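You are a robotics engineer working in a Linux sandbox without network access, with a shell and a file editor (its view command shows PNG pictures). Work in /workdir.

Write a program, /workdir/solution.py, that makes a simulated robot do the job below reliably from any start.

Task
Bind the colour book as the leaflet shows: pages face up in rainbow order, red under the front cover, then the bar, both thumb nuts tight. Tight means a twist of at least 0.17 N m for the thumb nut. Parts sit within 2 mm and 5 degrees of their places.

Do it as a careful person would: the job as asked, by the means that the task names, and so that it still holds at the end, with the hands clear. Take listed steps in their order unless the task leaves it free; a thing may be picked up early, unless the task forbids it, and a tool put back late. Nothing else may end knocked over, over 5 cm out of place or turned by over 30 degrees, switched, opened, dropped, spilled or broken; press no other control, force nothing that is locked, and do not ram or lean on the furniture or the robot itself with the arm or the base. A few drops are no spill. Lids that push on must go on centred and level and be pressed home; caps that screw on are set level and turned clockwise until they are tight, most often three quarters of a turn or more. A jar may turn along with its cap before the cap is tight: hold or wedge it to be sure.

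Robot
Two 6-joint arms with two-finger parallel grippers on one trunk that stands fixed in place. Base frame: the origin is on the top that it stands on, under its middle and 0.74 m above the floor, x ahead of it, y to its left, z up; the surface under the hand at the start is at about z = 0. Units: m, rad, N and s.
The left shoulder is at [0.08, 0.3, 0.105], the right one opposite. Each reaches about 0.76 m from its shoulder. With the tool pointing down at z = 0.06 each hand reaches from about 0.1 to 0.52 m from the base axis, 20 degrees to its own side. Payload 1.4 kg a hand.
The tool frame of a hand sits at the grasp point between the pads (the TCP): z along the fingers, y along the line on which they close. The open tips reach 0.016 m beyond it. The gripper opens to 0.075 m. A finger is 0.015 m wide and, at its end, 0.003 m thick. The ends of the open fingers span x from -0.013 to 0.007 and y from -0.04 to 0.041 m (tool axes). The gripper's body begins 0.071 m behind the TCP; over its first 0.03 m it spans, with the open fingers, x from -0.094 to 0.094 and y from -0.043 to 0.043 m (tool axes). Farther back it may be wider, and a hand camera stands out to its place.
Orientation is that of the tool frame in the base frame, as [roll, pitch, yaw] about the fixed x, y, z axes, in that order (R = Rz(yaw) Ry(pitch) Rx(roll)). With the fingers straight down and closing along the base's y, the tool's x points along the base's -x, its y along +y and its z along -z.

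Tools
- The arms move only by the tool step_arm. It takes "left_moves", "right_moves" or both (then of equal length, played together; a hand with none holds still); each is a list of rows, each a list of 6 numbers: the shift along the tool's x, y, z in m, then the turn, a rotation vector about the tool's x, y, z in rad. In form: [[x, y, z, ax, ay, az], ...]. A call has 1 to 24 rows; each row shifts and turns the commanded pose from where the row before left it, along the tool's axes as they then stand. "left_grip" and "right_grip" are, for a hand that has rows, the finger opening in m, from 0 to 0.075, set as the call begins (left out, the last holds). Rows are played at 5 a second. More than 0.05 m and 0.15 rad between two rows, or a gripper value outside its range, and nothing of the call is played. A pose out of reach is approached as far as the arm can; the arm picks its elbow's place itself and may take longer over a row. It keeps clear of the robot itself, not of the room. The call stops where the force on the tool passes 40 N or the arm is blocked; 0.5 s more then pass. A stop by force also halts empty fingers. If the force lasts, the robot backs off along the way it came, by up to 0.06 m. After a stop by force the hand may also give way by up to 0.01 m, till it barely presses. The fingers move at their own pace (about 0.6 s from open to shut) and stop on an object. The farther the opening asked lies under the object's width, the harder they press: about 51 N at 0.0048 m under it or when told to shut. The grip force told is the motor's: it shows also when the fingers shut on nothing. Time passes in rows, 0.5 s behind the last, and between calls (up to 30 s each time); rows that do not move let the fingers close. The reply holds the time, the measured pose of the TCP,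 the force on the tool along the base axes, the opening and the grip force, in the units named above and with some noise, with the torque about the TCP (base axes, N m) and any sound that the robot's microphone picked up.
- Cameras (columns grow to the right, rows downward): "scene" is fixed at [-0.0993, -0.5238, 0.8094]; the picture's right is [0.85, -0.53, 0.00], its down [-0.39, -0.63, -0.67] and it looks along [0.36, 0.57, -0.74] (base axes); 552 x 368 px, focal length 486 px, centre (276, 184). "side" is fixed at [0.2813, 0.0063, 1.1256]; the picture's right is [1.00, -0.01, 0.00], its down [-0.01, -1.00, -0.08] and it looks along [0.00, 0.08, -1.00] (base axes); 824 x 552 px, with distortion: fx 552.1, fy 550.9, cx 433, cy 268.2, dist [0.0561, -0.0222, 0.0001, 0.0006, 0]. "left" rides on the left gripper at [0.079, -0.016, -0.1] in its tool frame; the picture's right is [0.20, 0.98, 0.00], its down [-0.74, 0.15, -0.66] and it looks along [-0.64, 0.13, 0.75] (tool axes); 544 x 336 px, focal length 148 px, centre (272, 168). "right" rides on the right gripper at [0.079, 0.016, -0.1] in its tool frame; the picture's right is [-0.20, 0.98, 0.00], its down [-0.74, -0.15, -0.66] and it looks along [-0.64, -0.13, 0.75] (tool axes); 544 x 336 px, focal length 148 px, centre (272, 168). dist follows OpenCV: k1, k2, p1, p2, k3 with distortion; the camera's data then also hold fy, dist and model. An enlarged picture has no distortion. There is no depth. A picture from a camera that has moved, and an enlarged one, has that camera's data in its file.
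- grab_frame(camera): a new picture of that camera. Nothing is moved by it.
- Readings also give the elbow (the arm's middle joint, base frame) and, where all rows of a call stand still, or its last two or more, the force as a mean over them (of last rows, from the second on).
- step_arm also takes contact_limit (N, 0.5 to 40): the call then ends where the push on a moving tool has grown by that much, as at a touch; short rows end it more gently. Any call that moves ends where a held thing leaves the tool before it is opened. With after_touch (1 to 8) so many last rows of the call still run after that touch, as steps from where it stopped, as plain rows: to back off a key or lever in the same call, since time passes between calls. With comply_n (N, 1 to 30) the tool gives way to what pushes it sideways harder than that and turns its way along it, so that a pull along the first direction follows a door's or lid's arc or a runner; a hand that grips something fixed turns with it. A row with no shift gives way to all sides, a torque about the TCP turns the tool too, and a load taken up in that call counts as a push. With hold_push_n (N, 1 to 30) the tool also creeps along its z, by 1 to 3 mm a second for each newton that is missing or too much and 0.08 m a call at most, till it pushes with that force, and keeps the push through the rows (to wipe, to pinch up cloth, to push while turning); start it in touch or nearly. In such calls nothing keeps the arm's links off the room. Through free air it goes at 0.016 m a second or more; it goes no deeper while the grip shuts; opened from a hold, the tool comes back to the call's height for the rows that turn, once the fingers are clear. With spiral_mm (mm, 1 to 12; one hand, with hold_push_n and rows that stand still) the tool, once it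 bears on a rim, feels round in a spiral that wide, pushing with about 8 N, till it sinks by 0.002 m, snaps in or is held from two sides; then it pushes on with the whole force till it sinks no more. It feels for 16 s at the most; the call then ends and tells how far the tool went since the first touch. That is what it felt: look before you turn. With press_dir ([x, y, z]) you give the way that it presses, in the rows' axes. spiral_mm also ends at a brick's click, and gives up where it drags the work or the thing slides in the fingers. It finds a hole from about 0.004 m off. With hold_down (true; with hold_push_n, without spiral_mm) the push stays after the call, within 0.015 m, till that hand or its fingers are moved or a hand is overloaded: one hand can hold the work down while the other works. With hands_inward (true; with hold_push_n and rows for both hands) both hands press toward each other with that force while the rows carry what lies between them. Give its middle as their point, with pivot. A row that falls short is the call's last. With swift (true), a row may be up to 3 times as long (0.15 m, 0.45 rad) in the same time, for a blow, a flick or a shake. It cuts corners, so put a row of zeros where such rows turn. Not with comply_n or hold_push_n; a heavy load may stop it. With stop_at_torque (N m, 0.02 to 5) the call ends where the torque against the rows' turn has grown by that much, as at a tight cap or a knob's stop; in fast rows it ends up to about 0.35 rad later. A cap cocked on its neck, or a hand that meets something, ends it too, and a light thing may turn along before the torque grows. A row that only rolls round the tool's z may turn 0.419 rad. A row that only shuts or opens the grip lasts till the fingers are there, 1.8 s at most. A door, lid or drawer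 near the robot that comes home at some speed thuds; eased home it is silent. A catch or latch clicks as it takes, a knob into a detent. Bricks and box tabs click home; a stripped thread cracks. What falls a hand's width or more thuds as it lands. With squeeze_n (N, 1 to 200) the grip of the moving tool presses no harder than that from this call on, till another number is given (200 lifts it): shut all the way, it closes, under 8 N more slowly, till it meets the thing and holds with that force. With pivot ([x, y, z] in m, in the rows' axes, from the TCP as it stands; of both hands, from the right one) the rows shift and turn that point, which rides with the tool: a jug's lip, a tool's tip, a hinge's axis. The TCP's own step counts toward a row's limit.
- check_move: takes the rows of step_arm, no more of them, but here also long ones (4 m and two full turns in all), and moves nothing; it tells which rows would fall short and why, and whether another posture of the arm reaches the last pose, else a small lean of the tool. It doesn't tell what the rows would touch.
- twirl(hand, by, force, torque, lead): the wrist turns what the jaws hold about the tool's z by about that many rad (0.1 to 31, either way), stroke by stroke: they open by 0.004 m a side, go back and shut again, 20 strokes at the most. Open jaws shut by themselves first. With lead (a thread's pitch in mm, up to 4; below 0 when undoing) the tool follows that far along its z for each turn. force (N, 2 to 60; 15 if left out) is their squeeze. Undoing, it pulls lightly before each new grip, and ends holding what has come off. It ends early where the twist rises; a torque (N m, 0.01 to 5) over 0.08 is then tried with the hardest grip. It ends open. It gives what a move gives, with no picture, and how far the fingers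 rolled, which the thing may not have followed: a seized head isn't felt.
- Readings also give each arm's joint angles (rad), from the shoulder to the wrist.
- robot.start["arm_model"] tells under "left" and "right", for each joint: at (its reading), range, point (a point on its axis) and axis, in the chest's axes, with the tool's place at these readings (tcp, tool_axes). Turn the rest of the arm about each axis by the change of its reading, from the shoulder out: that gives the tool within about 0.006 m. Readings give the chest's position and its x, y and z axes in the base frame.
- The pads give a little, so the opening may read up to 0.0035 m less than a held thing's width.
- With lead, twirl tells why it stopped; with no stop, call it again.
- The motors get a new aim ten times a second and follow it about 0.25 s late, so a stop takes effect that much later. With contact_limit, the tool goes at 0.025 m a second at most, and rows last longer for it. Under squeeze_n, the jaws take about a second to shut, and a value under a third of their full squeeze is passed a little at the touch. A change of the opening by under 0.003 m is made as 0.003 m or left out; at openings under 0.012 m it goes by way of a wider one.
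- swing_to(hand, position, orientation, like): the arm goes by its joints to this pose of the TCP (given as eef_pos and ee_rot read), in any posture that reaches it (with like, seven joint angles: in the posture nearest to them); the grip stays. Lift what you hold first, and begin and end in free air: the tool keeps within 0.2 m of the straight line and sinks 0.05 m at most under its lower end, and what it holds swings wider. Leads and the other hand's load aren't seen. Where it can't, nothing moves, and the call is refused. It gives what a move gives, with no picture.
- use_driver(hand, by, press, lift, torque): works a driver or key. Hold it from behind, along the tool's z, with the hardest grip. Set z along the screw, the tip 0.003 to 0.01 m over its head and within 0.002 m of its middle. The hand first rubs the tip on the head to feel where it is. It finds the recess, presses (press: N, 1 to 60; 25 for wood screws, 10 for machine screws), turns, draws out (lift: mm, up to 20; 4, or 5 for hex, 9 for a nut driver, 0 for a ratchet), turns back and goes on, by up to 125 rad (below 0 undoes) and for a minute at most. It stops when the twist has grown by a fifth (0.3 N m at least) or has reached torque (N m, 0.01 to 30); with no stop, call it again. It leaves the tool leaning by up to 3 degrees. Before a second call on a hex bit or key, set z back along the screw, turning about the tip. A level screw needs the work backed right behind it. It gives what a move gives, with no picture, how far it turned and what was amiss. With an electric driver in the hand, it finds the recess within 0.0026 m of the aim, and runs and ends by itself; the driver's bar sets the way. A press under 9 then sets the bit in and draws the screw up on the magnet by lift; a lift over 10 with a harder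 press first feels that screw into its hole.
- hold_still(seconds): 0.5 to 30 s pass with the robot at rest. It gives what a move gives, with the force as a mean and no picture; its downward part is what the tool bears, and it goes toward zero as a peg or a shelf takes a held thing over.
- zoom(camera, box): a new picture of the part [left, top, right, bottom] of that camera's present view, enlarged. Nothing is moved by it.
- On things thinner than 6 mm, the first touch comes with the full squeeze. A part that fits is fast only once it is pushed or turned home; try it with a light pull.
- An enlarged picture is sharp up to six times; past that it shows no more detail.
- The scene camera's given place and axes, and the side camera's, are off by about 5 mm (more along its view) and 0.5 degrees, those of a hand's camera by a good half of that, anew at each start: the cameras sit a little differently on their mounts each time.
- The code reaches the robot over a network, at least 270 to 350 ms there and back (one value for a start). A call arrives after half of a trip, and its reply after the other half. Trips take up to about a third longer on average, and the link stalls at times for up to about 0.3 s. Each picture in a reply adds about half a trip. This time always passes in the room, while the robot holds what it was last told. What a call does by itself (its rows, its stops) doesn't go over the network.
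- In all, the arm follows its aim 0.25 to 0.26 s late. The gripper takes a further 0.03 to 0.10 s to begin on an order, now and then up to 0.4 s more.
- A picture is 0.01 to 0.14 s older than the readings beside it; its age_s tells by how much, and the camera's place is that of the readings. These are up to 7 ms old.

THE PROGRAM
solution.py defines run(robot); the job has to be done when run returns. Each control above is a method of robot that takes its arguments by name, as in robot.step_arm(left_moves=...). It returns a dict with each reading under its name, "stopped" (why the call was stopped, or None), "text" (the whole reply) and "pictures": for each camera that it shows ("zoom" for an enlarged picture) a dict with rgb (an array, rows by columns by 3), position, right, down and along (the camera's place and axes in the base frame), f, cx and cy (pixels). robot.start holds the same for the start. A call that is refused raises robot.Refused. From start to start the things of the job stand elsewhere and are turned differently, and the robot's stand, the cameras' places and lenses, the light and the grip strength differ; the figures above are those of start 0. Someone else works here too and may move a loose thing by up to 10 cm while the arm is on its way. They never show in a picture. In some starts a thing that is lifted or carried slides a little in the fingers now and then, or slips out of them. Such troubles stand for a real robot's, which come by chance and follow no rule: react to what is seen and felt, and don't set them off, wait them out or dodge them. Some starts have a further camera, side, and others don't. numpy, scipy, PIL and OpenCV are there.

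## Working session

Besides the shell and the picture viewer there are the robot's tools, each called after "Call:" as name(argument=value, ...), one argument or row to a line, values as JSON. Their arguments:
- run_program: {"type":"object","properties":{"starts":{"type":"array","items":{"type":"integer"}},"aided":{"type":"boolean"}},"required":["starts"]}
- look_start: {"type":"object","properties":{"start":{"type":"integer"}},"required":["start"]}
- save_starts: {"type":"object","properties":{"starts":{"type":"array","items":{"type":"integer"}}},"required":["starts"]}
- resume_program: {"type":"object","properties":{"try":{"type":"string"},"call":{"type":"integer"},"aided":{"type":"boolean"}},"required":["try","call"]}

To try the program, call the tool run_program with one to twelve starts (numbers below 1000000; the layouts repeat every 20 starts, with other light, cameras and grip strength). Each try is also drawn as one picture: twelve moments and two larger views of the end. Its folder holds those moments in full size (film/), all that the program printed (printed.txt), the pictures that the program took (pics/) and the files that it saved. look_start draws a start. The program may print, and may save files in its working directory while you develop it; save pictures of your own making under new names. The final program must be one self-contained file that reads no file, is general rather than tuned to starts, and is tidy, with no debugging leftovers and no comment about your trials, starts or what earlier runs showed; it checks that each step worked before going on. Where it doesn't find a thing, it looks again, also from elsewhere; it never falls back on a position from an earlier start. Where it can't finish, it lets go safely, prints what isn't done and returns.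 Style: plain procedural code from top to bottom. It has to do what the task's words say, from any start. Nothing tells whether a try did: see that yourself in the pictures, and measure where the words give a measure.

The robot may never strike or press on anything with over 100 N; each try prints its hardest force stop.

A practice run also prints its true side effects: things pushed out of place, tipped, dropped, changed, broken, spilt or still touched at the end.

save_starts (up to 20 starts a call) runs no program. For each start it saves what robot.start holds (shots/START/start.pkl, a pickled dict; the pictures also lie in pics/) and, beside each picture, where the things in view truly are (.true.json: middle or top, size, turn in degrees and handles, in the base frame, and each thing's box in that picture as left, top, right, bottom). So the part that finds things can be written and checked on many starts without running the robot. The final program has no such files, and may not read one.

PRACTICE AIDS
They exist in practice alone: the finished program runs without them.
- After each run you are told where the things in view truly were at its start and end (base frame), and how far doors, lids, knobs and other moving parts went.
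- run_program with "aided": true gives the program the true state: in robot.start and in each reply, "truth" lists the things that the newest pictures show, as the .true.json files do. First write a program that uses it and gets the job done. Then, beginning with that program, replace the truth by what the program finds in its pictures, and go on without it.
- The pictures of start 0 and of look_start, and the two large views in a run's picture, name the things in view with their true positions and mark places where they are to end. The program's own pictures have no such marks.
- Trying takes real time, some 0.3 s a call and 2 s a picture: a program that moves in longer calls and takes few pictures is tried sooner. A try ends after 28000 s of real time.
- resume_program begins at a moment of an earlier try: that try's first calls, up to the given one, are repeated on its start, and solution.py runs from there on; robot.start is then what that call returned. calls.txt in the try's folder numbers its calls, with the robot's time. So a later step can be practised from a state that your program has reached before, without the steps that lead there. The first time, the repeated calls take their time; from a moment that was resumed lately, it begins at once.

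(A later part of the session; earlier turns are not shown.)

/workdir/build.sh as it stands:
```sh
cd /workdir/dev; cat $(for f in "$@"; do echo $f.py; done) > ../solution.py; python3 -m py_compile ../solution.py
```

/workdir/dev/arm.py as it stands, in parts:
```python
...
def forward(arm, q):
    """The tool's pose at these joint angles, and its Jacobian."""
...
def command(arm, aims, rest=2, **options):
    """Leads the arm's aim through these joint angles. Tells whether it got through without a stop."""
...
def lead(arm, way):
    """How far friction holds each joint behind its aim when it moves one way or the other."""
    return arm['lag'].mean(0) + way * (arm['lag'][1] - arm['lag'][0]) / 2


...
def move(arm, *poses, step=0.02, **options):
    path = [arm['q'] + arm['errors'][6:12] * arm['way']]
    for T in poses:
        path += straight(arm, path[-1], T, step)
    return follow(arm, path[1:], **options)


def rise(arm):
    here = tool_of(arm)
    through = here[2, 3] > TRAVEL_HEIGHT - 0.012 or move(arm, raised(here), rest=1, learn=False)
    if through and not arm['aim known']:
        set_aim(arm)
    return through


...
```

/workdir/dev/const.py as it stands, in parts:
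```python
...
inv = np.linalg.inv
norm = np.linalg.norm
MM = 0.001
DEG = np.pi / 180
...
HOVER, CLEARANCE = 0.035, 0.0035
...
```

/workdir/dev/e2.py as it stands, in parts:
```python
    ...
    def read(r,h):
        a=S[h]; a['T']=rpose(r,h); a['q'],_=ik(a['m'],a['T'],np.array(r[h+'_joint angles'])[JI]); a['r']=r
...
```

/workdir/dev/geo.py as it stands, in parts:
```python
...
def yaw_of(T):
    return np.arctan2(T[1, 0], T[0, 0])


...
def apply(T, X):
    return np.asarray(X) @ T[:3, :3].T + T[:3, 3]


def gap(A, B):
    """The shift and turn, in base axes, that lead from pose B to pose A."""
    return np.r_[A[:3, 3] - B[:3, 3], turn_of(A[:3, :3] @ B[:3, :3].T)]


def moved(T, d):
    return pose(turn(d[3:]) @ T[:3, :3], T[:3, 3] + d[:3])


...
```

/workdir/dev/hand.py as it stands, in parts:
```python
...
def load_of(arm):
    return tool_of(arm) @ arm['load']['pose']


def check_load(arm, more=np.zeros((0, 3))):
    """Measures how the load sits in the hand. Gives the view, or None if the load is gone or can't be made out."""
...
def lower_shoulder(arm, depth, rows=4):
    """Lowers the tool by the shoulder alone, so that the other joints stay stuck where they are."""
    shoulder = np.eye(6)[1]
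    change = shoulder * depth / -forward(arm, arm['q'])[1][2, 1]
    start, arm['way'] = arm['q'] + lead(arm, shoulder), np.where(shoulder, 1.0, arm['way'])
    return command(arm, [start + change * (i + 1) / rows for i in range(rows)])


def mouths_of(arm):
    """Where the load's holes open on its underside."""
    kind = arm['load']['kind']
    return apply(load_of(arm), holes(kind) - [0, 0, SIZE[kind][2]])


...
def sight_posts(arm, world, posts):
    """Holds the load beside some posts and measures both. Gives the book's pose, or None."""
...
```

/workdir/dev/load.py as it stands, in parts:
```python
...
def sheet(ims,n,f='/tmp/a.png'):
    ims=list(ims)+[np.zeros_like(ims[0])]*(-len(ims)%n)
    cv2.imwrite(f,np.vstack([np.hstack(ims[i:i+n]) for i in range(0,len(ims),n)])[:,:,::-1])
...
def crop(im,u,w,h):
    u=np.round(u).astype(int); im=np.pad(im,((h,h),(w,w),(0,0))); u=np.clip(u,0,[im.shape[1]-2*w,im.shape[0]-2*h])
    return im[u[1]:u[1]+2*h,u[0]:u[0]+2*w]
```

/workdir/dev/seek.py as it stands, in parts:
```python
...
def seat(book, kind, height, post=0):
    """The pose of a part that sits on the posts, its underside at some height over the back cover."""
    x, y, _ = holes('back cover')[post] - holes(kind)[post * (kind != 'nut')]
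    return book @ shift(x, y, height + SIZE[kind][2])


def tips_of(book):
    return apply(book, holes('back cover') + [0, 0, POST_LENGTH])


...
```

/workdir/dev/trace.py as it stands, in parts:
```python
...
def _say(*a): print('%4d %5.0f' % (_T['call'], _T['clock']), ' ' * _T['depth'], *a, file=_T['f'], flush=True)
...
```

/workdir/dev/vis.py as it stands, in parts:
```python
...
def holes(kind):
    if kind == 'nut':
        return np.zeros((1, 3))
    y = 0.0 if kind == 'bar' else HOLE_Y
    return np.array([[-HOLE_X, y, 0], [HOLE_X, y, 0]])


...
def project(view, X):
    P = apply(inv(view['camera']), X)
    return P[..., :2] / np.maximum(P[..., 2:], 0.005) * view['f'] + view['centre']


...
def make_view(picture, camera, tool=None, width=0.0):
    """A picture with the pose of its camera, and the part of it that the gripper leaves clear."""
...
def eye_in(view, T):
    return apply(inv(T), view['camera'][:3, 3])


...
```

```bash
cd /workdir; for s in 0 3; do grep TRIAL runs/012_start$s/trace.txt | sed -E 's/ xy\[[^]]*\]//g; s/^ *[0-9]+ +[0-9]+ +//' | cut -c1-190; echo; done; grep TRIAL runs/012_start0/trace.txt | head -4 | grep -oE "xy\[[^]]*\]" | tr '\n' ' '
```

```text
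TRIAL 0 4 8 [ 9.7 10.5] | [ 9.8 10.8] | [ 9.4 12.4] | [11.7 14.6] | [14.7 15.8] | [14.1 16. ] end [14.9 15.1] pivot [-0.  -0.8 -0. ]
TRIAL 1 8 8 [10.3 11.2] | [12.7 13.6] | [ 8.9 13.9] | [10.6 15.6] | [17.3 17.4] | [15.3 17. ] end [14.6 17.9] pivot [0.1 0.9 0. ]
TRIAL 2 12 8 [9.4 9.8] | [10. 10.] | [ 5.5 12.3] | [10.7 15.4] | [15.3 15.9] | [15.  16.1] end [ 8.5 19.7] pivot [-0.3  5.4 -0.1]
TRIAL 3 8 6 [10.2 12.2] | [10.7 13.2] | [ 8.8 15. ] | [11.2 16.6] | [16.3 17.2] | [15.3 17.5] end [14. 18.] pivot [-0.1  1.   0.1]
TRIAL 4 4 8 [11.2 12.7] | [11.1 12.8] | [12.1 15.8] | [12.5 16. ] | [14.6 16.5] | [14.5 16.7] end [14.2 16.5] pivot [-0.  0. -0.]
TRIAL 5 8 8 [10.  10.4] | [12.4 13.3] | [11. 16.] | [11.9 16.2] | [16.8 16.6] | [16.9 18.2] end [16.8 17.6] pivot [-0.1 -0.3  0. ]
TRIAL 6 12 8 [ 9.9 10.6] | [ 9.7 11.2] | [ 6.5 13.5] | [ 9.3 14.4] | [14.6 15.2] | [14.1 15.1] end [ 9.3 18.6] pivot [ 0.1  4.5 -0.1]
TRIAL 7 8 6 [ 9.3 10.6] | [10.7 13.3] | [10.3 17.1] | [11.4 18.4] | [15.8 16.7] | [15.1 18. ] end [14.2 18.4] pivot [-0.4  0.8  0.1]
TRIAL 8 4 8 [10.6 12.1] | [12.2 13.7] | [13.8 18. ] | [14.3 18.3] | [16.  17.6] | [15.9 18.4] end [15.5 18.1] pivot [0.1 0.  0. ]
TRIAL 9 8 8 [12.9 14.9] | [12.7 14.2] | [10.1 15.3] | [12.2 16.8] | [17.  17.6] | [15.7 18.2] end [15.  18.2] pivot [-0.1  0.4 -0. ]
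TRIAL 10 12 8 [10.5 12.3] | [12.8 14.8] | [10.9 19.2] | [12.7 18.9] | [17.4 15.9] | [15.4 17.9] end [14.8 19.3] pivot [-0.1  1.  -0. ]
TRIAL 11 8 6 [10.4 12.7] | [13.7 16.1] | [12.6 19.2] | [13.7 19.1] | [18.1 19.3] | [16.6 19.8] end [16.4 20.3] pivot [0.1 0.5 0. ]
TRIAL 12 4 8 [10.2 13.1] | [10.7 14.1] | [10.2 14.3] | [10.5 14.7] | [11.1 15. ] | [11. 15.] end [10.7 15. ] pivot [ 0.   0.2 -0. ]
TRIAL 13 8 8 [ 9.7 11.7] | [12.3 14.6] | [10.9 17. ] | [13.  18.2] | [15.7 16.6] | [15.1 17.8] end [16.1 19. ] pivot [ 0.  -0.1 -0. ]
TRIAL 14 12 8 [10.8 13.2] | [11.8 14.4] | [ 9.6 17.9] | [12.9 19.2] | [16.7 16. ] | [16.3 19.5] end [13.5 21.8] pivot [ 0.1  2.6 -0. ]
TRIAL 15 8 6 [ 9.9 11.6] | [10.9 13.3] | [11.4 18.1] | [13.9 19.7] | [16.4 17.6] | [16.3 19.2] end [15.3 19.6] pivot [-0.1  0.7  0. ]

TRIAL 0 4 8 [10.1 11. ] | [10.3 11.1] | [11.  13.7] | [12.5 14.5] | [14.7 14.8] | [14.7 16.5] end [14.7 16. ] pivot [ 0.1 -0.3  0. ]
TRIAL 1 8 8 [14.3 15. ] | [13.7 14.9] | [10.4 14.4] | [11.8 14.6] | [11.8 14.5] | [14.7 16.5] end [13.4 16.6] pivot [ 0.1  0.6 -0. ]
TRIAL 2 12 8 [13.3 14.3] | [13.5 14.4] | [ 6.5 13.4] | [ 9.8 14.3] | [13.7 15.5] | [14.1 15.9] end [ 9.4 18.1] pivot [-0.3  3.6 -0. ]
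TRIAL 3 8 6 [12.  13.5] | [12.1 13.7] | [ 8.6 13.7] | [12.3 16.7] | [12.9 17. ] | [14.9 17.1] end [12.6 17.9] pivot [ 0.2  1.7 -0. ]
TRIAL 4 4 8 [11.2 12.8] | [12.  13.1] | [10.2 13.5] | [12.2 14.7] | [15.7 16.2] | [14.8 16.4] end [15.1 17.3] pivot [-0.2  0.1  0. ]
TRIAL 5 8 8 [10.7 11.1] | [11.6 12.5] | [10.6 15.5] | [12.4 15.6] | [16.2 16. ] | [15.7 17.2] end [14.6 17.3] pivot [-0.   0.5  0. ]
TRIAL 6 12 8 [11.9 13.1] | [12.1 13.7] | [ 7.9 14.5] | [12.4 17.3] | [14.7 17.1] | [15.2 17.9] end [10.1 21.2] pivot [-0.3  5.   0. ]
TRIAL 7 8 6 [10.7 12.4] | [11.4 12.3] | [10.6 16.6] | [12.3 17.2] | [16.6 16.8] | [15.4 17.5] end [14.1 17.3] pivot [ 0.2  0.5 -0. ]
TRIAL 8 4 8 [12.2 14.7] | [12.5 14.9] | [12.3 15.8] | [13.  16.4] | [14.5 16.5] | [15.3 18.5] end [14.9 18.1] pivot [-0.2  0.   0. ]
TRIAL 9 8 8 [10.8 11.2] | [10.9 11.4] | [10.2 12. ] | [12.7 15.9] | [17. 17.] | [15.9 17.6] end [15.9 16.9] pivot [ 0.  -0.7  0. ]
TRIAL 10 12 8 [10.5 11. ] | [11.  11.4] | [ 9.  15.6] | [11.6 16.2] | [16.7 14.7] | [15.2 16.2] end [13.8 16.1] pivot [0.  0.1 0. ]
TRIAL 11 8 6 [11.4 13.5] | [11.8 13.9] | [ 9.3 15. ] | [12.6 17.1] | [16.5 17.3] | [15.3 17.9] end [15.6 20.3] pivot [0.1 0.7 0. ]
TRIAL 12 4 8 [11.5 13.8] | [12.7 15.2] | [13.1 17. ] | [13.9 18.1] | [15.4 17.7] | [15.1 18.4] end [14.8 18. ] pivot [-0.3  0.   0. ]
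TRIAL 13 8 8 [11.4 12.7] | [11.4 12.5] | [11.9 17.6] | [14.2 18.6] | [16.9 17. ] | [15.8 17.9] end [14.8 18. ] pivot [ 0.1  0.4 -0. ]
TRIAL 14 12 8 [12.  13.3] | [12.2 14. ] | [ 9.5 16.6] | [12.  17.3] | [17.3 16.5] | [15.8 18.2] end [12.6 20.2] pivot [ 0.1  2.5 -0. ]
TRIAL 15 8 6 [12.6 14.4] | [12.7 14.7] | [10.8 17. ] | [11.7 17.7] | [16.  16.4] | [15.2 17.7] end [14.3 17.7] pivot [-0.2  0.1  0. ]

xy[-3.2 -0.4] xy[-1.8 -0.2] xy[-0.5  2.9] xy[-2.   2.4] xy[-4.4 -1.1] xy[-4.   0.8] xy[-6.5  2.1] xy[-7.   1.4] xy[-0.4  8.8] xy[-4.2  8.5] xy[-8.1 -1.1] xy[-8.1  2.6] xy[-11.5   0. ] xy[-9.  -0.5] xy[-0.7 11.2] xy[-7.3  7.4] xy[-6.7 -1.3] xy[-12.1   0.9] xy[-8.1  1.6] xy[-5.3  1.6] xy[-1.2  8.5] xy[-6.6  7.2] xy[-8.7 -3.1] xy[-8. -0.] 
```

```bash
cd /workdir && for s in 0 3 11; do echo start $s; grep -E "lower_shoulder L 0.0(0[5-9]|1)" runs/011_start$s/trace.txt | grep -oE "z \[[^]]*\]" | tr '\n' ' '; echo; done; sed -n '/> add_layer/,$p' runs/011_start0/trace.txt | grep -vE "shake|measure |set_aim" | sed -n '8,50p' | cut -c1-200
```

```text
start 0
z [49.  47.6] z [41.6 39.7] z [49.  47.7] z [48.6 47.6] z [43.1 41.9] z [49.  48.3] z [41.8 40. ] z [42.6 39.9] z [42.9 41.5] z [43.3 41.3] z [43.  41.1] z [42.6 39.7] 
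start 3
z [47.6 46.6] z [43.7 42.3] z [43.9 41.5] z [42.4 40.1] z [44.4 42.9] z [49.  47.6] z [43.  41.4] z [49.1 47.6] z [47.8 47.4] z [48.1 47.2] z [48.7 47.5] z [48.2 47.4] 
start 11
z [41.4 38.3] z [42.7 40.7] z [42.7 41.1] z [41.7 39.9] z [42.6 40.1] z [43.1 41.8] z [42.3 40.4] z [41.8 39.5] z [42.  40.5] z [42.8 39.9] z [48.  46.7] z [42.1 40.7] z [41.3 39.8] z [42.8 40.3] z [43.8 41.6] z [42.4 41.1] z [42.5 40.7] z [41.9 40.8] z [42.6 40.9] z [42.7 41.1] z [41.9 40.4] z [42.4 40.9] z [42.1 40.5] z [42.  39.9] z [41.2 39.7] z [42.8 40.7] z [42.8 41.3] z [42.  40.5] z [41.8 41. ] 
 105   137    < pick  = True 
 105   137   < fetch  = True 
 105   137   > sight_posts L  [0 1]
 107   144      travel L (302.6 100.9 71.2 y89.8 t0.3) (318.1 100.8 63.2 y89.8 t0.3) = True [ 1.2  0.4  0.8 -5.3 -0.6  2.1]
 108   144      check_load L  = v108 (1.3 -0.4 -8.5 y-0.4 t0.4) w53.0
 108   144      measure_posts v108 (333.2 99.2 5.0 y-90.6 t0.0) [2.5 2.5 0.6 3.  3.  5. ] [0 1] = posts[(332.5 100.3 5.0 y-90.5 t0.0) [0.93, 0.85] n[15, 7]] 
 108   144   < sight_posts  = (332.5 100.3 5.0 y-90.5 t0.0) 
 108   144   > slide_on L  (332.5 100.3 5.0 y-90.5 t0.0)
 109   147      move L (332.9 101.6 63.0 y89.8 t0.4) = True (array([-0.5, -0.7, -0.1,  0.2,  0.1, -4. ]), array([-8.3,  5.4, -2.2]))
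 110   150      nudge L [ 0.   0.   0.  -2.4  5.1  4. ] = True z [51.7 52. ] F[-0.4 -0.9 -0.8]
 111   152      nudge L [0.  0.  0.  5.3 4.  0. ] = True z [51.6 51.8] F[ 0.1 -0.6 -0.8]
 112   155      nudge L [ 0.   0.   0.  -0.   6.7  0. ] = True z [52.3 52.2] F[ 2.7 -2.3  0.6]
 113   157      nudge L [0.  0.  0.  5.7 0.  0. ] = True z [52.5 52.3] F[ 1.6 -0.9 -0.4]
 114   160      nudge L [0. 0. 0. 3. 3. 0.] = True z [53.  51.9] F[-0.8  0.9 -1.1]
 115   162      nudge L [ 0.   0.   0.  -4.7 -0.   0. ] = True z [53.  52.1] F[ 0.   0.6 -1.3]
 116   164      lower_shoulder L 0.0115 = True z [49.  47.6] F[-4.5  4.4  3.4]
 118   170      sinks_to L 0.0435 2 = False z [49.2 47.5] F[-4.8  3.6  3.2]
 118   170   < slide_on  = False 
 119   171     move L (333.1 100.7 80.0 y89.6 t1.3) = True (array([ 0.4,  0.2, -2.6,  3. ,  1.1,  1. ]), array([ 1.5, -1.2, -4.3]))
 119   171   > sight_posts L  [0 1]
 120   174      travel L (301.9 101.9 71.0 y89.8 t0.4) (317.4 101.8 63.0 y89.8 t0.4) = True [ 0.1  0.   0.3 -4.1 -1.5  1. ]
 121   174      check_load L  = v121 (1.3 -0.3 -8.7 y-0.3 t1.7) w53.0
 121   174      measure_posts v121 (332.5 100.3 5.0 y-90.5 t0.0) [2.5 2.5 0.6 3.  3.  5. ] [0 1] = posts[(332.1 100.1 5.5 y-90.6 t0.0) [0.93, 0.99] n[31, 10]] 
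 121   174   < sight_posts  = (332.1 100.2 5.5 y-90.6 t0.0) 
 121   174   > slide_on L  (332.1 100.2 5.5 y-90.6 t0.0)
 122   176      move L (332.6 101.2 63.7 y89.7 t1.7) = True (array([-1.1,  0.1,  0.8, -2.3, -5. , -1.6]), array([-7.7,  5.3, -3. ]))
 123   179      nudge L [ 0.   0.   0.  -6.1  3.8  0. ] = True z [53.  53.4] F[ 0.4  0.1 -0.1]
 124   181      nudge L [0. 0. 0. 3. 0. 0.] = True z [53.2 53.2] F[-4.   3.3 -1.6]
 125   184      nudge L [ 0.   0.   0.  -6.5  0.   0. ] = True z [53.2 53.5] F[-3.7  3.  -1.8]
 126   186      lower_shoulder L 0.0118 = True z [41.6 39.7] F[-5.   3.1  0.2]
 126   186      sinks_to L 0.0440 2 = True z [41.6 39.7] F[-5.   3.1  0.2]
 127   188      move L (332.6 101.2 40.2 y89.7 t1.7) = True (array([-1. ,  1.5,  9.2,  2.4, -7.6,  0.3]), array([ 5.1, -6.7,  5.8]))
 133   205      sinks_to L 0.0325 6 = False z [38.6 37.9] F[ 3.5 -5.1  4.1]
 133   205   < slide_on  = False 
 134   206     move L (331.5 104.4 80.0 y89.7 t2.1) = True (array([ 1.3, -1.9, -0.4, -0.6, -4.1, -2.1]), array([ 0.5, -0.9, -3.8]))
 134   206   > sight_posts L  [0 1]
 135   209      travel L (301.6 101.6 71.7 y89.7 t1.7) (317.1 101.4 63.7 y89.7 t1.7) = True [ 1.5 -0.7  0.3 -0.4 -1.8  0.5]
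 136   209      check_load L  = v136 (1.3 -0.4 -8.6 y-0.4 t2.0) w53.0
 136   209      measure_posts v136 (332.1 100.2 5.5 y-90.6 t0.0) [2.5 2.5 0.6 3.  3.  5. ] [0 1] = posts[(332.4 101.6 5.8 y-90.7 t0.0) [0.95, 0.89] n[22, 10]] 
 136   209   < sight_posts  = (332.4 101.6 5.8 y-90.7 t0.0) 
 136   209   > slide_on L  (332.4 101.6 5.8 y-90.7 t0.0)
 137   211      move L (332.8 102.6 64.0 y89.6 t2.0) = True (array([ 0.6, -0.9,  0. ,  2.5, -0.6, -4.1]), array([-8.6,  4.8, -2.8]))
 138   214      nudge L [0.  0.  0.  0.  0.  4.2] = True z [52.6 52.8] F[-0.5  0.6  0. ]
```

```bash
cd /workdir && cat > dev/e7.py <<'E'


def wiggle(arm, centre, headings, size, z0, z1, share):
    J = forward(arm, centre)[1]
    aims, n = [], len(headings) * 4
    for heading in headings:
        swing = np.zeros(6)
        swing[3:5] = np.linalg.solve(J[:2, 3:5], size * np.array([np.cos(heading), np.sin(heading)]))
        for s in (1, 1, -1, -1):
            q = centre + s * swing + lead(arm, np.sign(s * swing))
            q[1] = centre[1] + share * arm['lag'][1, 1] + (z0 + (z1 - z0) * (len(aims) + 1) / n) / -J[2, 1]
            aims.append(q)
    rest = centre + lead(arm, np.sign(swing)); rest[1] = q[1]
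    arm['way'] = np.where(swing != 0, np.sign(swing), np.where(np.eye(6)[1], 1.0, arm['way']))
    return command(arm, aims + [rest], 1)


_slide = slide_on
def slide_on(arm, world, book):
    rng = np.random.default_rng(int(book[1, 3] * 1e4) % 100)
    kind = arm['load']['kind']
    for trial in range(16):
        tips = tips_of(book)
        top = tips[0, 2]
        a = rng.uniform(0, 2 * np.pi)
        wrong = moved(book, np.r_[np.cos(a) * 2.2 * MM, np.sin(a) * 2.2 * MM, 0, 0, 0, 0])
        def tool_at(height):
            return seat(wrong, kind, height - book[2, 3]) @ arm['load']['turned'] @ inv(arm['load']['pose'])
        move(arm, tool_at(top + CLEARANCE), step=0.006)
        lower_shoulder(arm, mouths_of(arm)[:, 2].mean() - top - 0.5 * MM, 2)
        miss = (mouths_of(arm) - tips)[:, :2].ravel() * 1e3
        size, share = [(3, 1), (3, 0.3), (4.5, 1), (4.5, 0.3)][trial % 4]
        centre, z = arm['q'].copy(), mouths_of(arm)[:, 2].mean()
        along = yaw_of(load_of(arm))
        log = []
        depth = [0] + [z - (top - d * MM) for d in (2, 3.5, 5)]
        for k in range(3):
            wiggle(arm, centre, along + np.array([90, 0, 45, 135]) * DEG, size * MM, depth[k], depth[k + 1], share)
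            log.append('%s' % ((top - mouths_of(arm)[:, 2]) * 1e3))
        before = arm['load']['pose'].copy()
        check_load(arm, tips)
        _say('TRIAL', trial, size, share, 'miss', miss, ' | '.join(log), 'end', (top - mouths_of(arm)[:, 2]) * 1e3, 'pivot %.1f' % (gap(arm['load']['pose'], before)[4] / DEG))
        rise(arm)
        for i in range(3):
            b = sight_posts(arm, world, [0, 1])
            if b is not None: break
        else: return True
        book = b; book[2, 3] = world['book'][2, 3] = 0.005
    return _slide(arm, world, book) or True
LAYERS = LAYERS[:1]
E
sh build.sh const geo vis det arm seek hand e7 trace
```

```text
(no output)
```

Call:
run_program(
  starts=[0,3,5],
)

```text
start 0: the program ran to its end; ended at 529 s after 265 calls; force stops 0; side effects: none; picture: runs/013_start0/film.png
truly, at the start (base frame, m): back cover middle [0.335, 0.102, 0.024], turned -90.0 degrees; pink page middle [0.381, 0.325, 0.016], turned 2.0 degrees; purple page middle [0.39, -0.311, 0.016], turned 0.0 degrees; blue page middle [0.39, -0.059, 0.016], turned 0.0 degrees; green page middle [0.376, 0.493, 0.016], turned 2.0 degrees; yellow page middle [0.383, 0.241, 0.016], turned 2.0 degrees; orange page middle [0.39, -0.227, 0.016], turned 0.0 degrees; red page middle [0.378, 0.409, 0.016], turned 2.0 degrees; front cover middle [0.39, -0.143, 0.016], turned 0.0 degrees; binding bar middle [0.256, 0.313, 0.01], turned -88.0 degrees; thumb nut middle [0.249, -0.084, 0.012], turned 60.0 degrees; thumb nut middle [0.265, -0.145, 0.012], turned 180.0 degrees; left page board middle [0.34, 0.366, 0.007], turned -88.0 degrees; right page board middle [0.35, -0.185, 0.007], turned -90.0 degrees; colour book leaflet middle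 [0.599, 0.067, 0.133], turned -88.0 degrees; washing basket middle [0.608, 0.48, 0.03], turned -90.0 degrees
truly, at the end (base frame, m): back cover middle [0.332, 0.1, 0.024], turned -91.0 degrees; pink page middle [0.332, 0.1, 0.03], turned -91.0 degrees; purple page middle [0.39, -0.311, 0.016], turned 0.0 degrees; blue page middle [0.39, -0.059, 0.016], turned 0.0 degrees; green page middle [0.376, 0.493, 0.016], turned 2.0 degrees; yellow page middle [0.383, 0.241, 0.016], turned 2.0 degrees; orange page middle [0.39, -0.227, 0.016], turned 0.0 degrees; red page middle [0.378, 0.409, 0.016], turned 2.0 degrees; front cover middle [0.39, -0.143, 0.016], turned 0.0 degrees; binding bar middle [0.256, 0.313, 0.01], turned -88.0 degrees; thumb nut middle [0.249, -0.084, 0.012], turned 60.0 degrees; thumb nut middle [0.265, -0.145, 0.012], turned 180.0 degrees; left page board middle [0.34, 0.366, 0.007], turned -88.0 degrees; right page board middle [0.35, -0.185, 0.007], turned -90.0 degrees; blue t-shirt middle [0.611, 0.489, 0.036], its own corners (two of the hem, then the upper outer ends) [[0.532, 0.485, 0.005], [0.604, 0.493, 0.005], [0.66, 0.391, 0.005], [0.556, 0.566, 0.005]], the middle of its top edge [0.695, 0.467, 0.009], 21% lying open; washing basket middle [0.608, 0.48, 0.03], turned -90.0 degrees
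Not done: pink page

start 3: the program ran to its end; ended at 510 s after 258 calls; force stops 0; side effects: none; picture: runs/013_start3/film.png
truly, at the start (base frame, m): back cover middle [0.337, 0.001, 0.024], turned -90.0 degrees; pink page middle [0.354, 0.223, 0.016], turned 1.0 degrees; purple page middle [0.39, -0.411, 0.016], turned 0.0 degrees; blue page middle [0.39, -0.159, 0.016], turned 0.0 degrees; green page middle [0.349, 0.391, 0.016], turned 1.0 degrees; yellow page middle [0.356, 0.139, 0.016], turned 1.0 degrees; orange page middle [0.39, -0.327, 0.016], turned 0.0 degrees; red page middle [0.351, 0.307, 0.016], turned 1.0 degrees; front cover middle [0.39, -0.243, 0.016], turned 0.0 degrees; binding bar middle [0.229, 0.212, 0.01], turned -89.0 degrees; thumb nut middle [0.265, -0.175, 0.012], turned 180.0 degrees; thumb nut middle [0.265, -0.245, 0.012], turned 180.0 degrees; right page board middle [0.35, -0.285, 0.007], turned -90.0 degrees; left page board middle [0.313, 0.264, 0.007], turned -89.0 degrees; blue t-shirt middle [0.611, 0.389, 0.036], its own corners (two of the hem, then the upper outer ends) [[0.532, 0.385, 0.005], [0.604, 0.393, 0.005], [0.66, 0.291, 0.005], [0.556, 0.466, 0.005]], the middle of its top edge [0.695, 0.367, 0.009], 21% lying open; washing basket middle [0.608, 0.38, 0.03], turned -90.0 degrees
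truly, at the end (base frame, m): back cover middle [0.328, 0.004, 0.024], turned -92.0 degrees; pink page middle [0.328, 0.003, 0.007], turned -92.0 degrees; purple page middle [0.39, -0.411, 0.016], turned 0.0 degrees; blue page middle [0.39, -0.159, 0.016], turned 0.0 degrees; green page middle [0.349, 0.391, 0.016], turned 1.0 degrees; yellow page middle [0.356, 0.139, 0.016], turned 1.0 degrees; orange page middle [0.39, -0.327, 0.016], turned 0.0 degrees; red page middle [0.351, 0.307, 0.016], turned 1.0 degrees; front cover middle [0.39, -0.243, 0.016], turned 0.0 degrees; binding bar middle [0.229, 0.212, 0.01], turned -89.0 degrees; thumb nut middle [0.265, -0.175, 0.012], turned 180.0 degrees; thumb nut middle [0.265, -0.245, 0.012], turned 180.0 degrees; right page board middle [0.35, -0.285, 0.007], turned -90.0 degrees; left page board middle [0.313, 0.264, 0.007], turned -89.0 degrees; blue t-shirt middle [0.611, 0.389, 0.036], its own corners (two of the hem, then the upper outer ends) [[0.532, 0.385, 0.005], [0.604, 0.393, 0.005], [0.66, 0.291, 0.005], [0.556, 0.466, 0.005]], the middle of its top edge [0.695, 0.367, 0.009], 21% lying open; washing basket middle [0.608, 0.38, 0.03], turned -90.0 degrees

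start 5: the program ran to its end; ended at 520 s after 266 calls; force stops 0; side effects: none; picture: runs/013_start5/film.png
truly, at the start (base frame, m): back cover middle [0.347, -0.005, 0.024], turned -90.0 degrees; pink page middle [0.364, 0.222, 0.016], turned -1.0 degrees; purple page middle [0.39, -0.411, 0.016], turned 0.0 degrees; blue page middle [0.39, -0.159, 0.016], turned 0.0 degrees; green page middle [0.366, 0.39, 0.016], turned -1.0 degrees; yellow page middle [0.362, 0.138, 0.016], turned -1.0 degrees; orange page middle [0.39, -0.327, 0.016], turned 0.0 degrees; red page middle [0.365, 0.306, 0.016], turned -1.0 degrees; front cover middle [0.39, -0.243, 0.016], turned 0.0 degrees; binding bar middle [0.239, 0.216, 0.01], turned -91.0 degrees; thumb nut middle [0.265, -0.175, 0.012], turned 180.0 degrees; thumb nut middle [0.249, -0.254, 0.012], turned -29.0 degrees; right page board middle [0.35, -0.285, 0.007], turned -90.0 degrees; left page board middle [0.324, 0.265, 0.007], turned -91.0 degrees; blue t-shirt middle [0.611, 0.389, 0.036], its own corners (two of the hem, then the upper outer ends) [[0.532, 0.385, 0.005], [0.604, 0.393, 0.005], [0.66, 0.291, 0.005], [0.556, 0.466, 0.005]], the middle of its top edge [0.695, 0.367, 0.009], 21% lying open; washing basket middle [0.608, 0.38, 0.03], turned -90.0 degrees
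truly, at the end (base frame, m): back cover middle [0.344, -0.007, 0.024], turned -91.0 degrees; pink page middle [0.345, -0.006, 0.007], turned -91.0 degrees; purple page middle [0.39, -0.411, 0.016], turned 0.0 degrees; blue page middle [0.39, -0.159, 0.016], turned 0.0 degrees; green page middle [0.366, 0.39, 0.016], turned -1.0 degrees; yellow page middle [0.362, 0.138, 0.016], turned -1.0 degrees; orange page middle [0.39, -0.327, 0.016], turned 0.0 degrees; red page middle [0.365, 0.306, 0.016], turned -1.0 degrees; front cover middle [0.39, -0.243, 0.016], turned 0.0 degrees; binding bar middle [0.239, 0.216, 0.01], turned -91.0 degrees; thumb nut middle [0.265, -0.175, 0.012], turned 180.0 degrees; thumb nut middle [0.249, -0.254, 0.012], turned -29.0 degrees; right page board middle [0.35, -0.285, 0.007], turned -90.0 degrees; left page board middle [0.324, 0.265, 0.007], turned -91.0 degrees; blue t-shirt middle [0.611, 0.389, 0.036], its own corners (two of the hem, then the upper outer ends) [[0.532, 0.385, 0.005], [0.604, 0.393, 0.005], [0.66, 0.291, 0.005], [0.556, 0.466, 0.005]], the middle of its top edge [0.695, 0.367, 0.009], 21% lying open; washing basket middle [0.608, 0.38, 0.03], turned -90.0 degrees
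```

```bash
cd /workdir; for s in 0 3 5; do grep TRIAL runs/013_start$s/trace.txt | sed -E 's/^ *[0-9]+ +[0-9]+ +TRIAL//' | cut -c1-190; echo; done
```

```text
 0 3 1 miss [-1.8 -3.5 -2.5 -3.5] [-0.2  0.6] | [2.8 3.6] | [3.2 4.2] end [3.5 4. ] pivot -0.3
 1 3 0.3 miss [-0.3  1.6 -0.1  1.6] [-0.8 -0.8] | [-0.5 -0.6] | [-1.2 -0.6] end [-1.3 -0.8] pivot -0.0
 2 4.5 1 miss [ 3.  -0.   2.5 -0. ] [-0.7 -0.5] | [-0.3 -0. ] | [-0.2  0.1] end [-0.1 -0.5] pivot -0.4
 3 4.5 0.3 miss [ 1.5 -1.6  1.8 -1.6] [-0.9 -1.2] | [-0.4 -0.8] | [-0.6 -0.7] end [-0.5 -0.9] pivot -0.1
 4 3 1 miss [ 0.8 -3.6  0.7 -3.6] [-0.6 -0.5] | [-0.5 -0.2] | [-0.3 -0. ] end [-0.2 -0.6] pivot -0.3
 5 3 0.3 miss [ 1.  -1.2  0.9 -1.2] [-1.7 -1.2] | [-0.6 -0.4] | [-1.2 -0.5] end [-1.3 -0.8] pivot -0.1
 6 4.5 1 miss [-0.7 -2.3 -1.1 -2.3] [-1.3 -0.5] | [-0.6  0.2] | [-0.6  0.2] end [-0.2 -0.7] pivot -0.8
 7 4.5 0.3 miss [-0.1 -3.1 -0.1 -3.1] [-1.  -0.9] | [-1.  -0.9] | [-0.8 -0.6] end [-0.7 -0.9] pivot -0.3
 8 3 1 miss [-2.2 -1.1 -2.4 -1.1] [0.5 1. ] | [3.2 4.1] | [4.4 5.3] end [4.1 4.9] pivot -0.0
 9 3 0.3 miss [ 1.9 -2.6  2.  -2.6] [-1.9 -1.8] | [-0.9 -1. ] | [-1.2 -0.8] end [-1.1 -0.9] pivot -0.1
 10 4.5 1 miss [-0.4 -4.7 -0.6 -4.7] [-0.7 -0.2] | [-0.7 -0.1] | [-0.7 -0.1] end [-0.  -0.4] pivot -0.7
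 11 4.5 0.3 miss [ 3.3 -2.1  3.4 -2.1] [-0.9 -1.8] | [-0.6 -1.2] | [-0.4 -0.7] end [-0.6 -0.8] pivot 0.0
 12 3 1 miss [ 0.6 -2.9  0.5 -2.8] [-0.7 -0.4] | [-0.6 -0.3] | [-0.7 -0.2] end [-0.1 -0.5] pivot -0.4
 13 3 0.3 miss [ 2.9 -0.5  2.2 -0.5] [-0.6 -0.8] | [-0.7 -0.6] | [-0.5 -0.6] end [-0.6 -0.9] pivot -0.1
 14 4.5 1 miss [ 0.2 -3.8  0.  -3.8] [-0.7 -0.2] | [-0.5  0.2] | [-0.6  0.3] end [-0.  -0.3] pivot -0.6
 15 4.5 0.3 miss [-0.   1.9  0.2  1.9] [-1.3 -0.7] | [-1.5 -0.6] | [-1.2 -0.3] end [-1.1 -0.9] pivot -0.4

 0 3 1 miss [-0.1 -5.  -1.  -5. ] [-1.6  0.2] | [-0.7  0.9] | [3.3 4.8] end [3.1 4.4] pivot -0.2
 1 3 0.3 miss [-2.4 -1.5 -2.4 -1.5] [-1.7 -0.8] | [-1.4 -0.9] | [-0.7 -0.6] end [-1.2 -1. ] pivot -0.0
 2 4.5 1 miss [0.7 1.  0.5 1. ] [-0.2 -0.1] | [-0.1 -0. ] | [-0.   0.3] end [-0.3 -0.2] pivot -0.2
 3 4.5 0.3 miss [-2.  -0.3 -2.3 -0.3] [-1.6 -1.9] | [-1.3 -1.7] | [-1. -1.] end [-1.5 -1.2] pivot 0.0
 4 3 1 miss [-1.1  0.  -1.5  0. ] [1.9 2. ] | [4.  5.2] | [6.4 8.3] end [5.7 7.7] pivot 0.0
 5 3 0.3 miss [-2.4 -0.1 -2.9 -0.1] [-1.2 -0.5] | [-0.9 -0.3] | [-0.6 -0.2] end [-0.7 -0.8] pivot -0.2
 6 4.5 1 miss [-0.  -3.9  0.3 -3.9] [-0.3  0.2] | [-0.3  0.2] | [-0.2  0.3] end [-0.3 -0.3] pivot -0.3
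 7 4.5 0.3 miss [ 0.9 -0.3  0.6 -0.3] [-0.5 -0.4] | [-0.6 -0.4] | [-0.1 -0.1] end [-0.1 -0.2] pivot -0.2
 8 3 1 miss [-3.1  0.5 -3.1  0.5] [-0.6  0.2] | [-0.5  0.3] | [-0.4  0.4] end [-0.2 -0.2] pivot -0.5
 9 3 0.3 miss [ 0.7 -3.9  0.5 -3.9] [-2.4 -2.5] | [-1.7 -1.7] | [-0.9 -0.7] end [-1.  -0.7] pivot -0.0
 10 4.5 1 miss [ 0.2 -3.4 -0.2 -3.3] [-0.3  0.1] | [-0.4  0.3] | [-0.3  0.3] end [-0.3 -0.2] pivot -0.4
 11 4.5 0.3 miss [-1.7 -2.6 -1.8 -2.6] [-0.9 -0.3] | [-1.2 -0.3] | [-0.6 -0.2] end [-0.7 -0.6] pivot -0.3
 12 3 1 miss [0.9 1.  1.4 1. ] [1.3 1.8] | [4.8 5.7] | [5.5 6.8] end [5.1 6.5] pivot -0.0
 13 3 0.3 miss [-2.8  0.2 -2.9  0.2] [-2.5 -2.1] | [-1.3 -1.7] | [-1.1 -0.2] end [-1.3 -0.6] pivot -0.1
 14 4.5 1 miss [ 0.2 -2.5 -0.  -2.5] [-0.3  0.6] | [-0.2  0.5] | [-0.2  0.7] end [-0.5 -0.5] pivot -0.5
 15 4.5 0.3 miss [ 0.7 -1.9  0.3 -1.9] [-1.4 -1.7] | [-1.9 -1.7] | [-0.9 -0.6] end [-1.2 -0.8] pivot 0.0

 0 3 1 miss [-3.3 -3.3 -3.4 -3.3] [-1.2 -0.5] | [-1.3 -0.2] | [-1.  -0.1] end [-1.1 -0.6] pivot -0.3
 1 3 0.3 miss [0.5 1.2 0.4 1.2] [-1.3 -1.1] | [-0.7 -0.7] | [-1.  -0.6] end [-1.2 -1. ] pivot -0.2
 2 4.5 1 miss [ 0.  -2.4 -0.6 -2.3] [-0.8 -0.6] | [-0.7 -0.5] | [-0.7 -0.3] end [-0.5 -0.5] pivot -0.3
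 3 4.5 0.3 miss [ 2.7 -0.6  2.6 -0.6] [-1.2 -0.8] | [-1.5 -0.7] | [0.2 0.8] end [0.4 0.6] pivot -0.3
 4 3 1 miss [-0.9 -4.3 -1.3 -4.3] [-1.2 -0.4] | [-1.4 -0.6] | [-1.4 -0.4] end [-0.7 -0.2] pivot -0.4
 5 3 0.3 miss [ 1.4 -2.2  1.  -2.2] [-1.9 -1.5] | [-2.2 -1.6] | [-1.7 -1.1] end [-1.6 -1.1] pivot -0.2
 6 4.5 1 miss [-2.3 -3.4 -2.5 -3.3] [-1.1 -0.4] | [-0.9 -0.2] | [-0.9 -0.1] end [-0.4 -0.5] pivot -0.6
 7 4.5 0.3 miss [-1.3 -3.5 -1.3 -3.5] [-1.9 -1.7] | [-1.7 -1.5] | [-1.6 -0.7] end [-1.5 -1.1] pivot -0.4
 8 3 1 miss [-3.2 -0.4 -3.1 -0.4] [-1.4 -0.4] | [-1.4 -0.4] | [-1.3 -0.3] end [-1.1 -0.5] pivot -0.3
 9 3 0.3 miss [-0.2 -2.8 -0.6 -2.8] [-1.7 -1.4] | [-1.7 -1.3] | [-1.6 -0.9] end [-1.8 -1.1] pivot -0.1
 10 4.5 1 miss [-1.3 -2.7 -1.4 -2.7] [-1.4 -0.5] | [-1.4 -0.5] | [-1.3 -0.4] end [-0.8 -0.4] pivot -0.4
 11 4.5 0.3 miss [-0.   0.2  0.1  0.2] [-2.  -1.8] | [-2.5 -2.4] | [-2.1 -1.8] end [-2.5 -2.2] pivot -0.2
 12 3 1 miss [-0.6 -2.  -0.5 -2. ] [-1.3 -0.3] | [-1.3 -0.2] | [-1.1 -0. ] end [-1.1 -0.5] pivot -0.4
 13 3 0.3 miss [0.9 0.4 0.9 0.4] [-3.4 -2.6] | [-1.6 -1.1] | [-1.9 -0.5] end [-1.7 -0.8] pivot -0.4
 14 4.5 1 miss [-2.2 -2.1 -2.7 -2.1] [-1.7 -0.5] | [-1.5 -0.5] | [-1.3 -0.2] end [-1.2 -0.6] pivot -0.4
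 15 4.5 0.3 miss [-0.3  0.3 -0.4  0.3] [-2.9 -3.3] | [-1.7 -0.9] | [-1.3 -0.8] end [-1.  -0.7] pivot -0.2
```

```bash
cd /workdir && cat >> dev/load.py <<'E'
def views(run):
    out={}
    with open(f'/workdir/runs/{run}/views.pkl','rb') as f:
        while True:
            try: e=pickle.load(f)
            except EOFError: break
            out[e['id']]=e
    return out
def view_of(e):
    rgb=cv2.imdecode(e['jpg'],1).astype(np.float32)
    return dict(make_view(dict(rgb=rgb,f=e['f'],cx=e['centre'][0]+.5,cy=e['centre'][1]+.5),e['camera'],e['tool'],e['width']),q=e['q'],way=e['way'])
E
cat > /tmp/v.py <<'E'
exec(open('/workdir/dev/load.py').read())
import re
ims=[]
for run in ('013_start0','013_start3'):
    V=views(run); L=open(f'/workdir/runs/{run}/trace.txt').read().split('\n')
    ids=[int(l.split()[0]) for l in L if 'TRIAL' in l]
    for i in ids[:8]:
        e=V[i]; v=view_of(e); T=v['tool']@e['load']['pose']
        H=apply(T,holes('page')); k=np.argmin(norm(H-v['camera'][:3,3],axis=1))
        ims.append(cv2.resize(crop(v['rgb'].astype(np.uint8),project(v,H[k]),20,20),None,fx=4,fy=4,interpolation=cv2.INTER_CUBIC))
    print(v['f'],eye_in(v,T))
sheet(ims,8)
im=cv2.imread('/tmp/a.png'); big=cv2.resize(v['rgb'].astype(np.uint8)[:,:,::-1],None,fx=1,fy=1)
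big=np.pad(big,((0,0),(0,im.shape[1]-big.shape[1]),(0,0)))
cv2.imwrite('/tmp/a.png',np.vstack([im,big]))
E
python3 /tmp/v.py
```

```text
255.5 [-0.071 -0.013  0.111]
266.4 [-0.076 -0.016  0.111]
```

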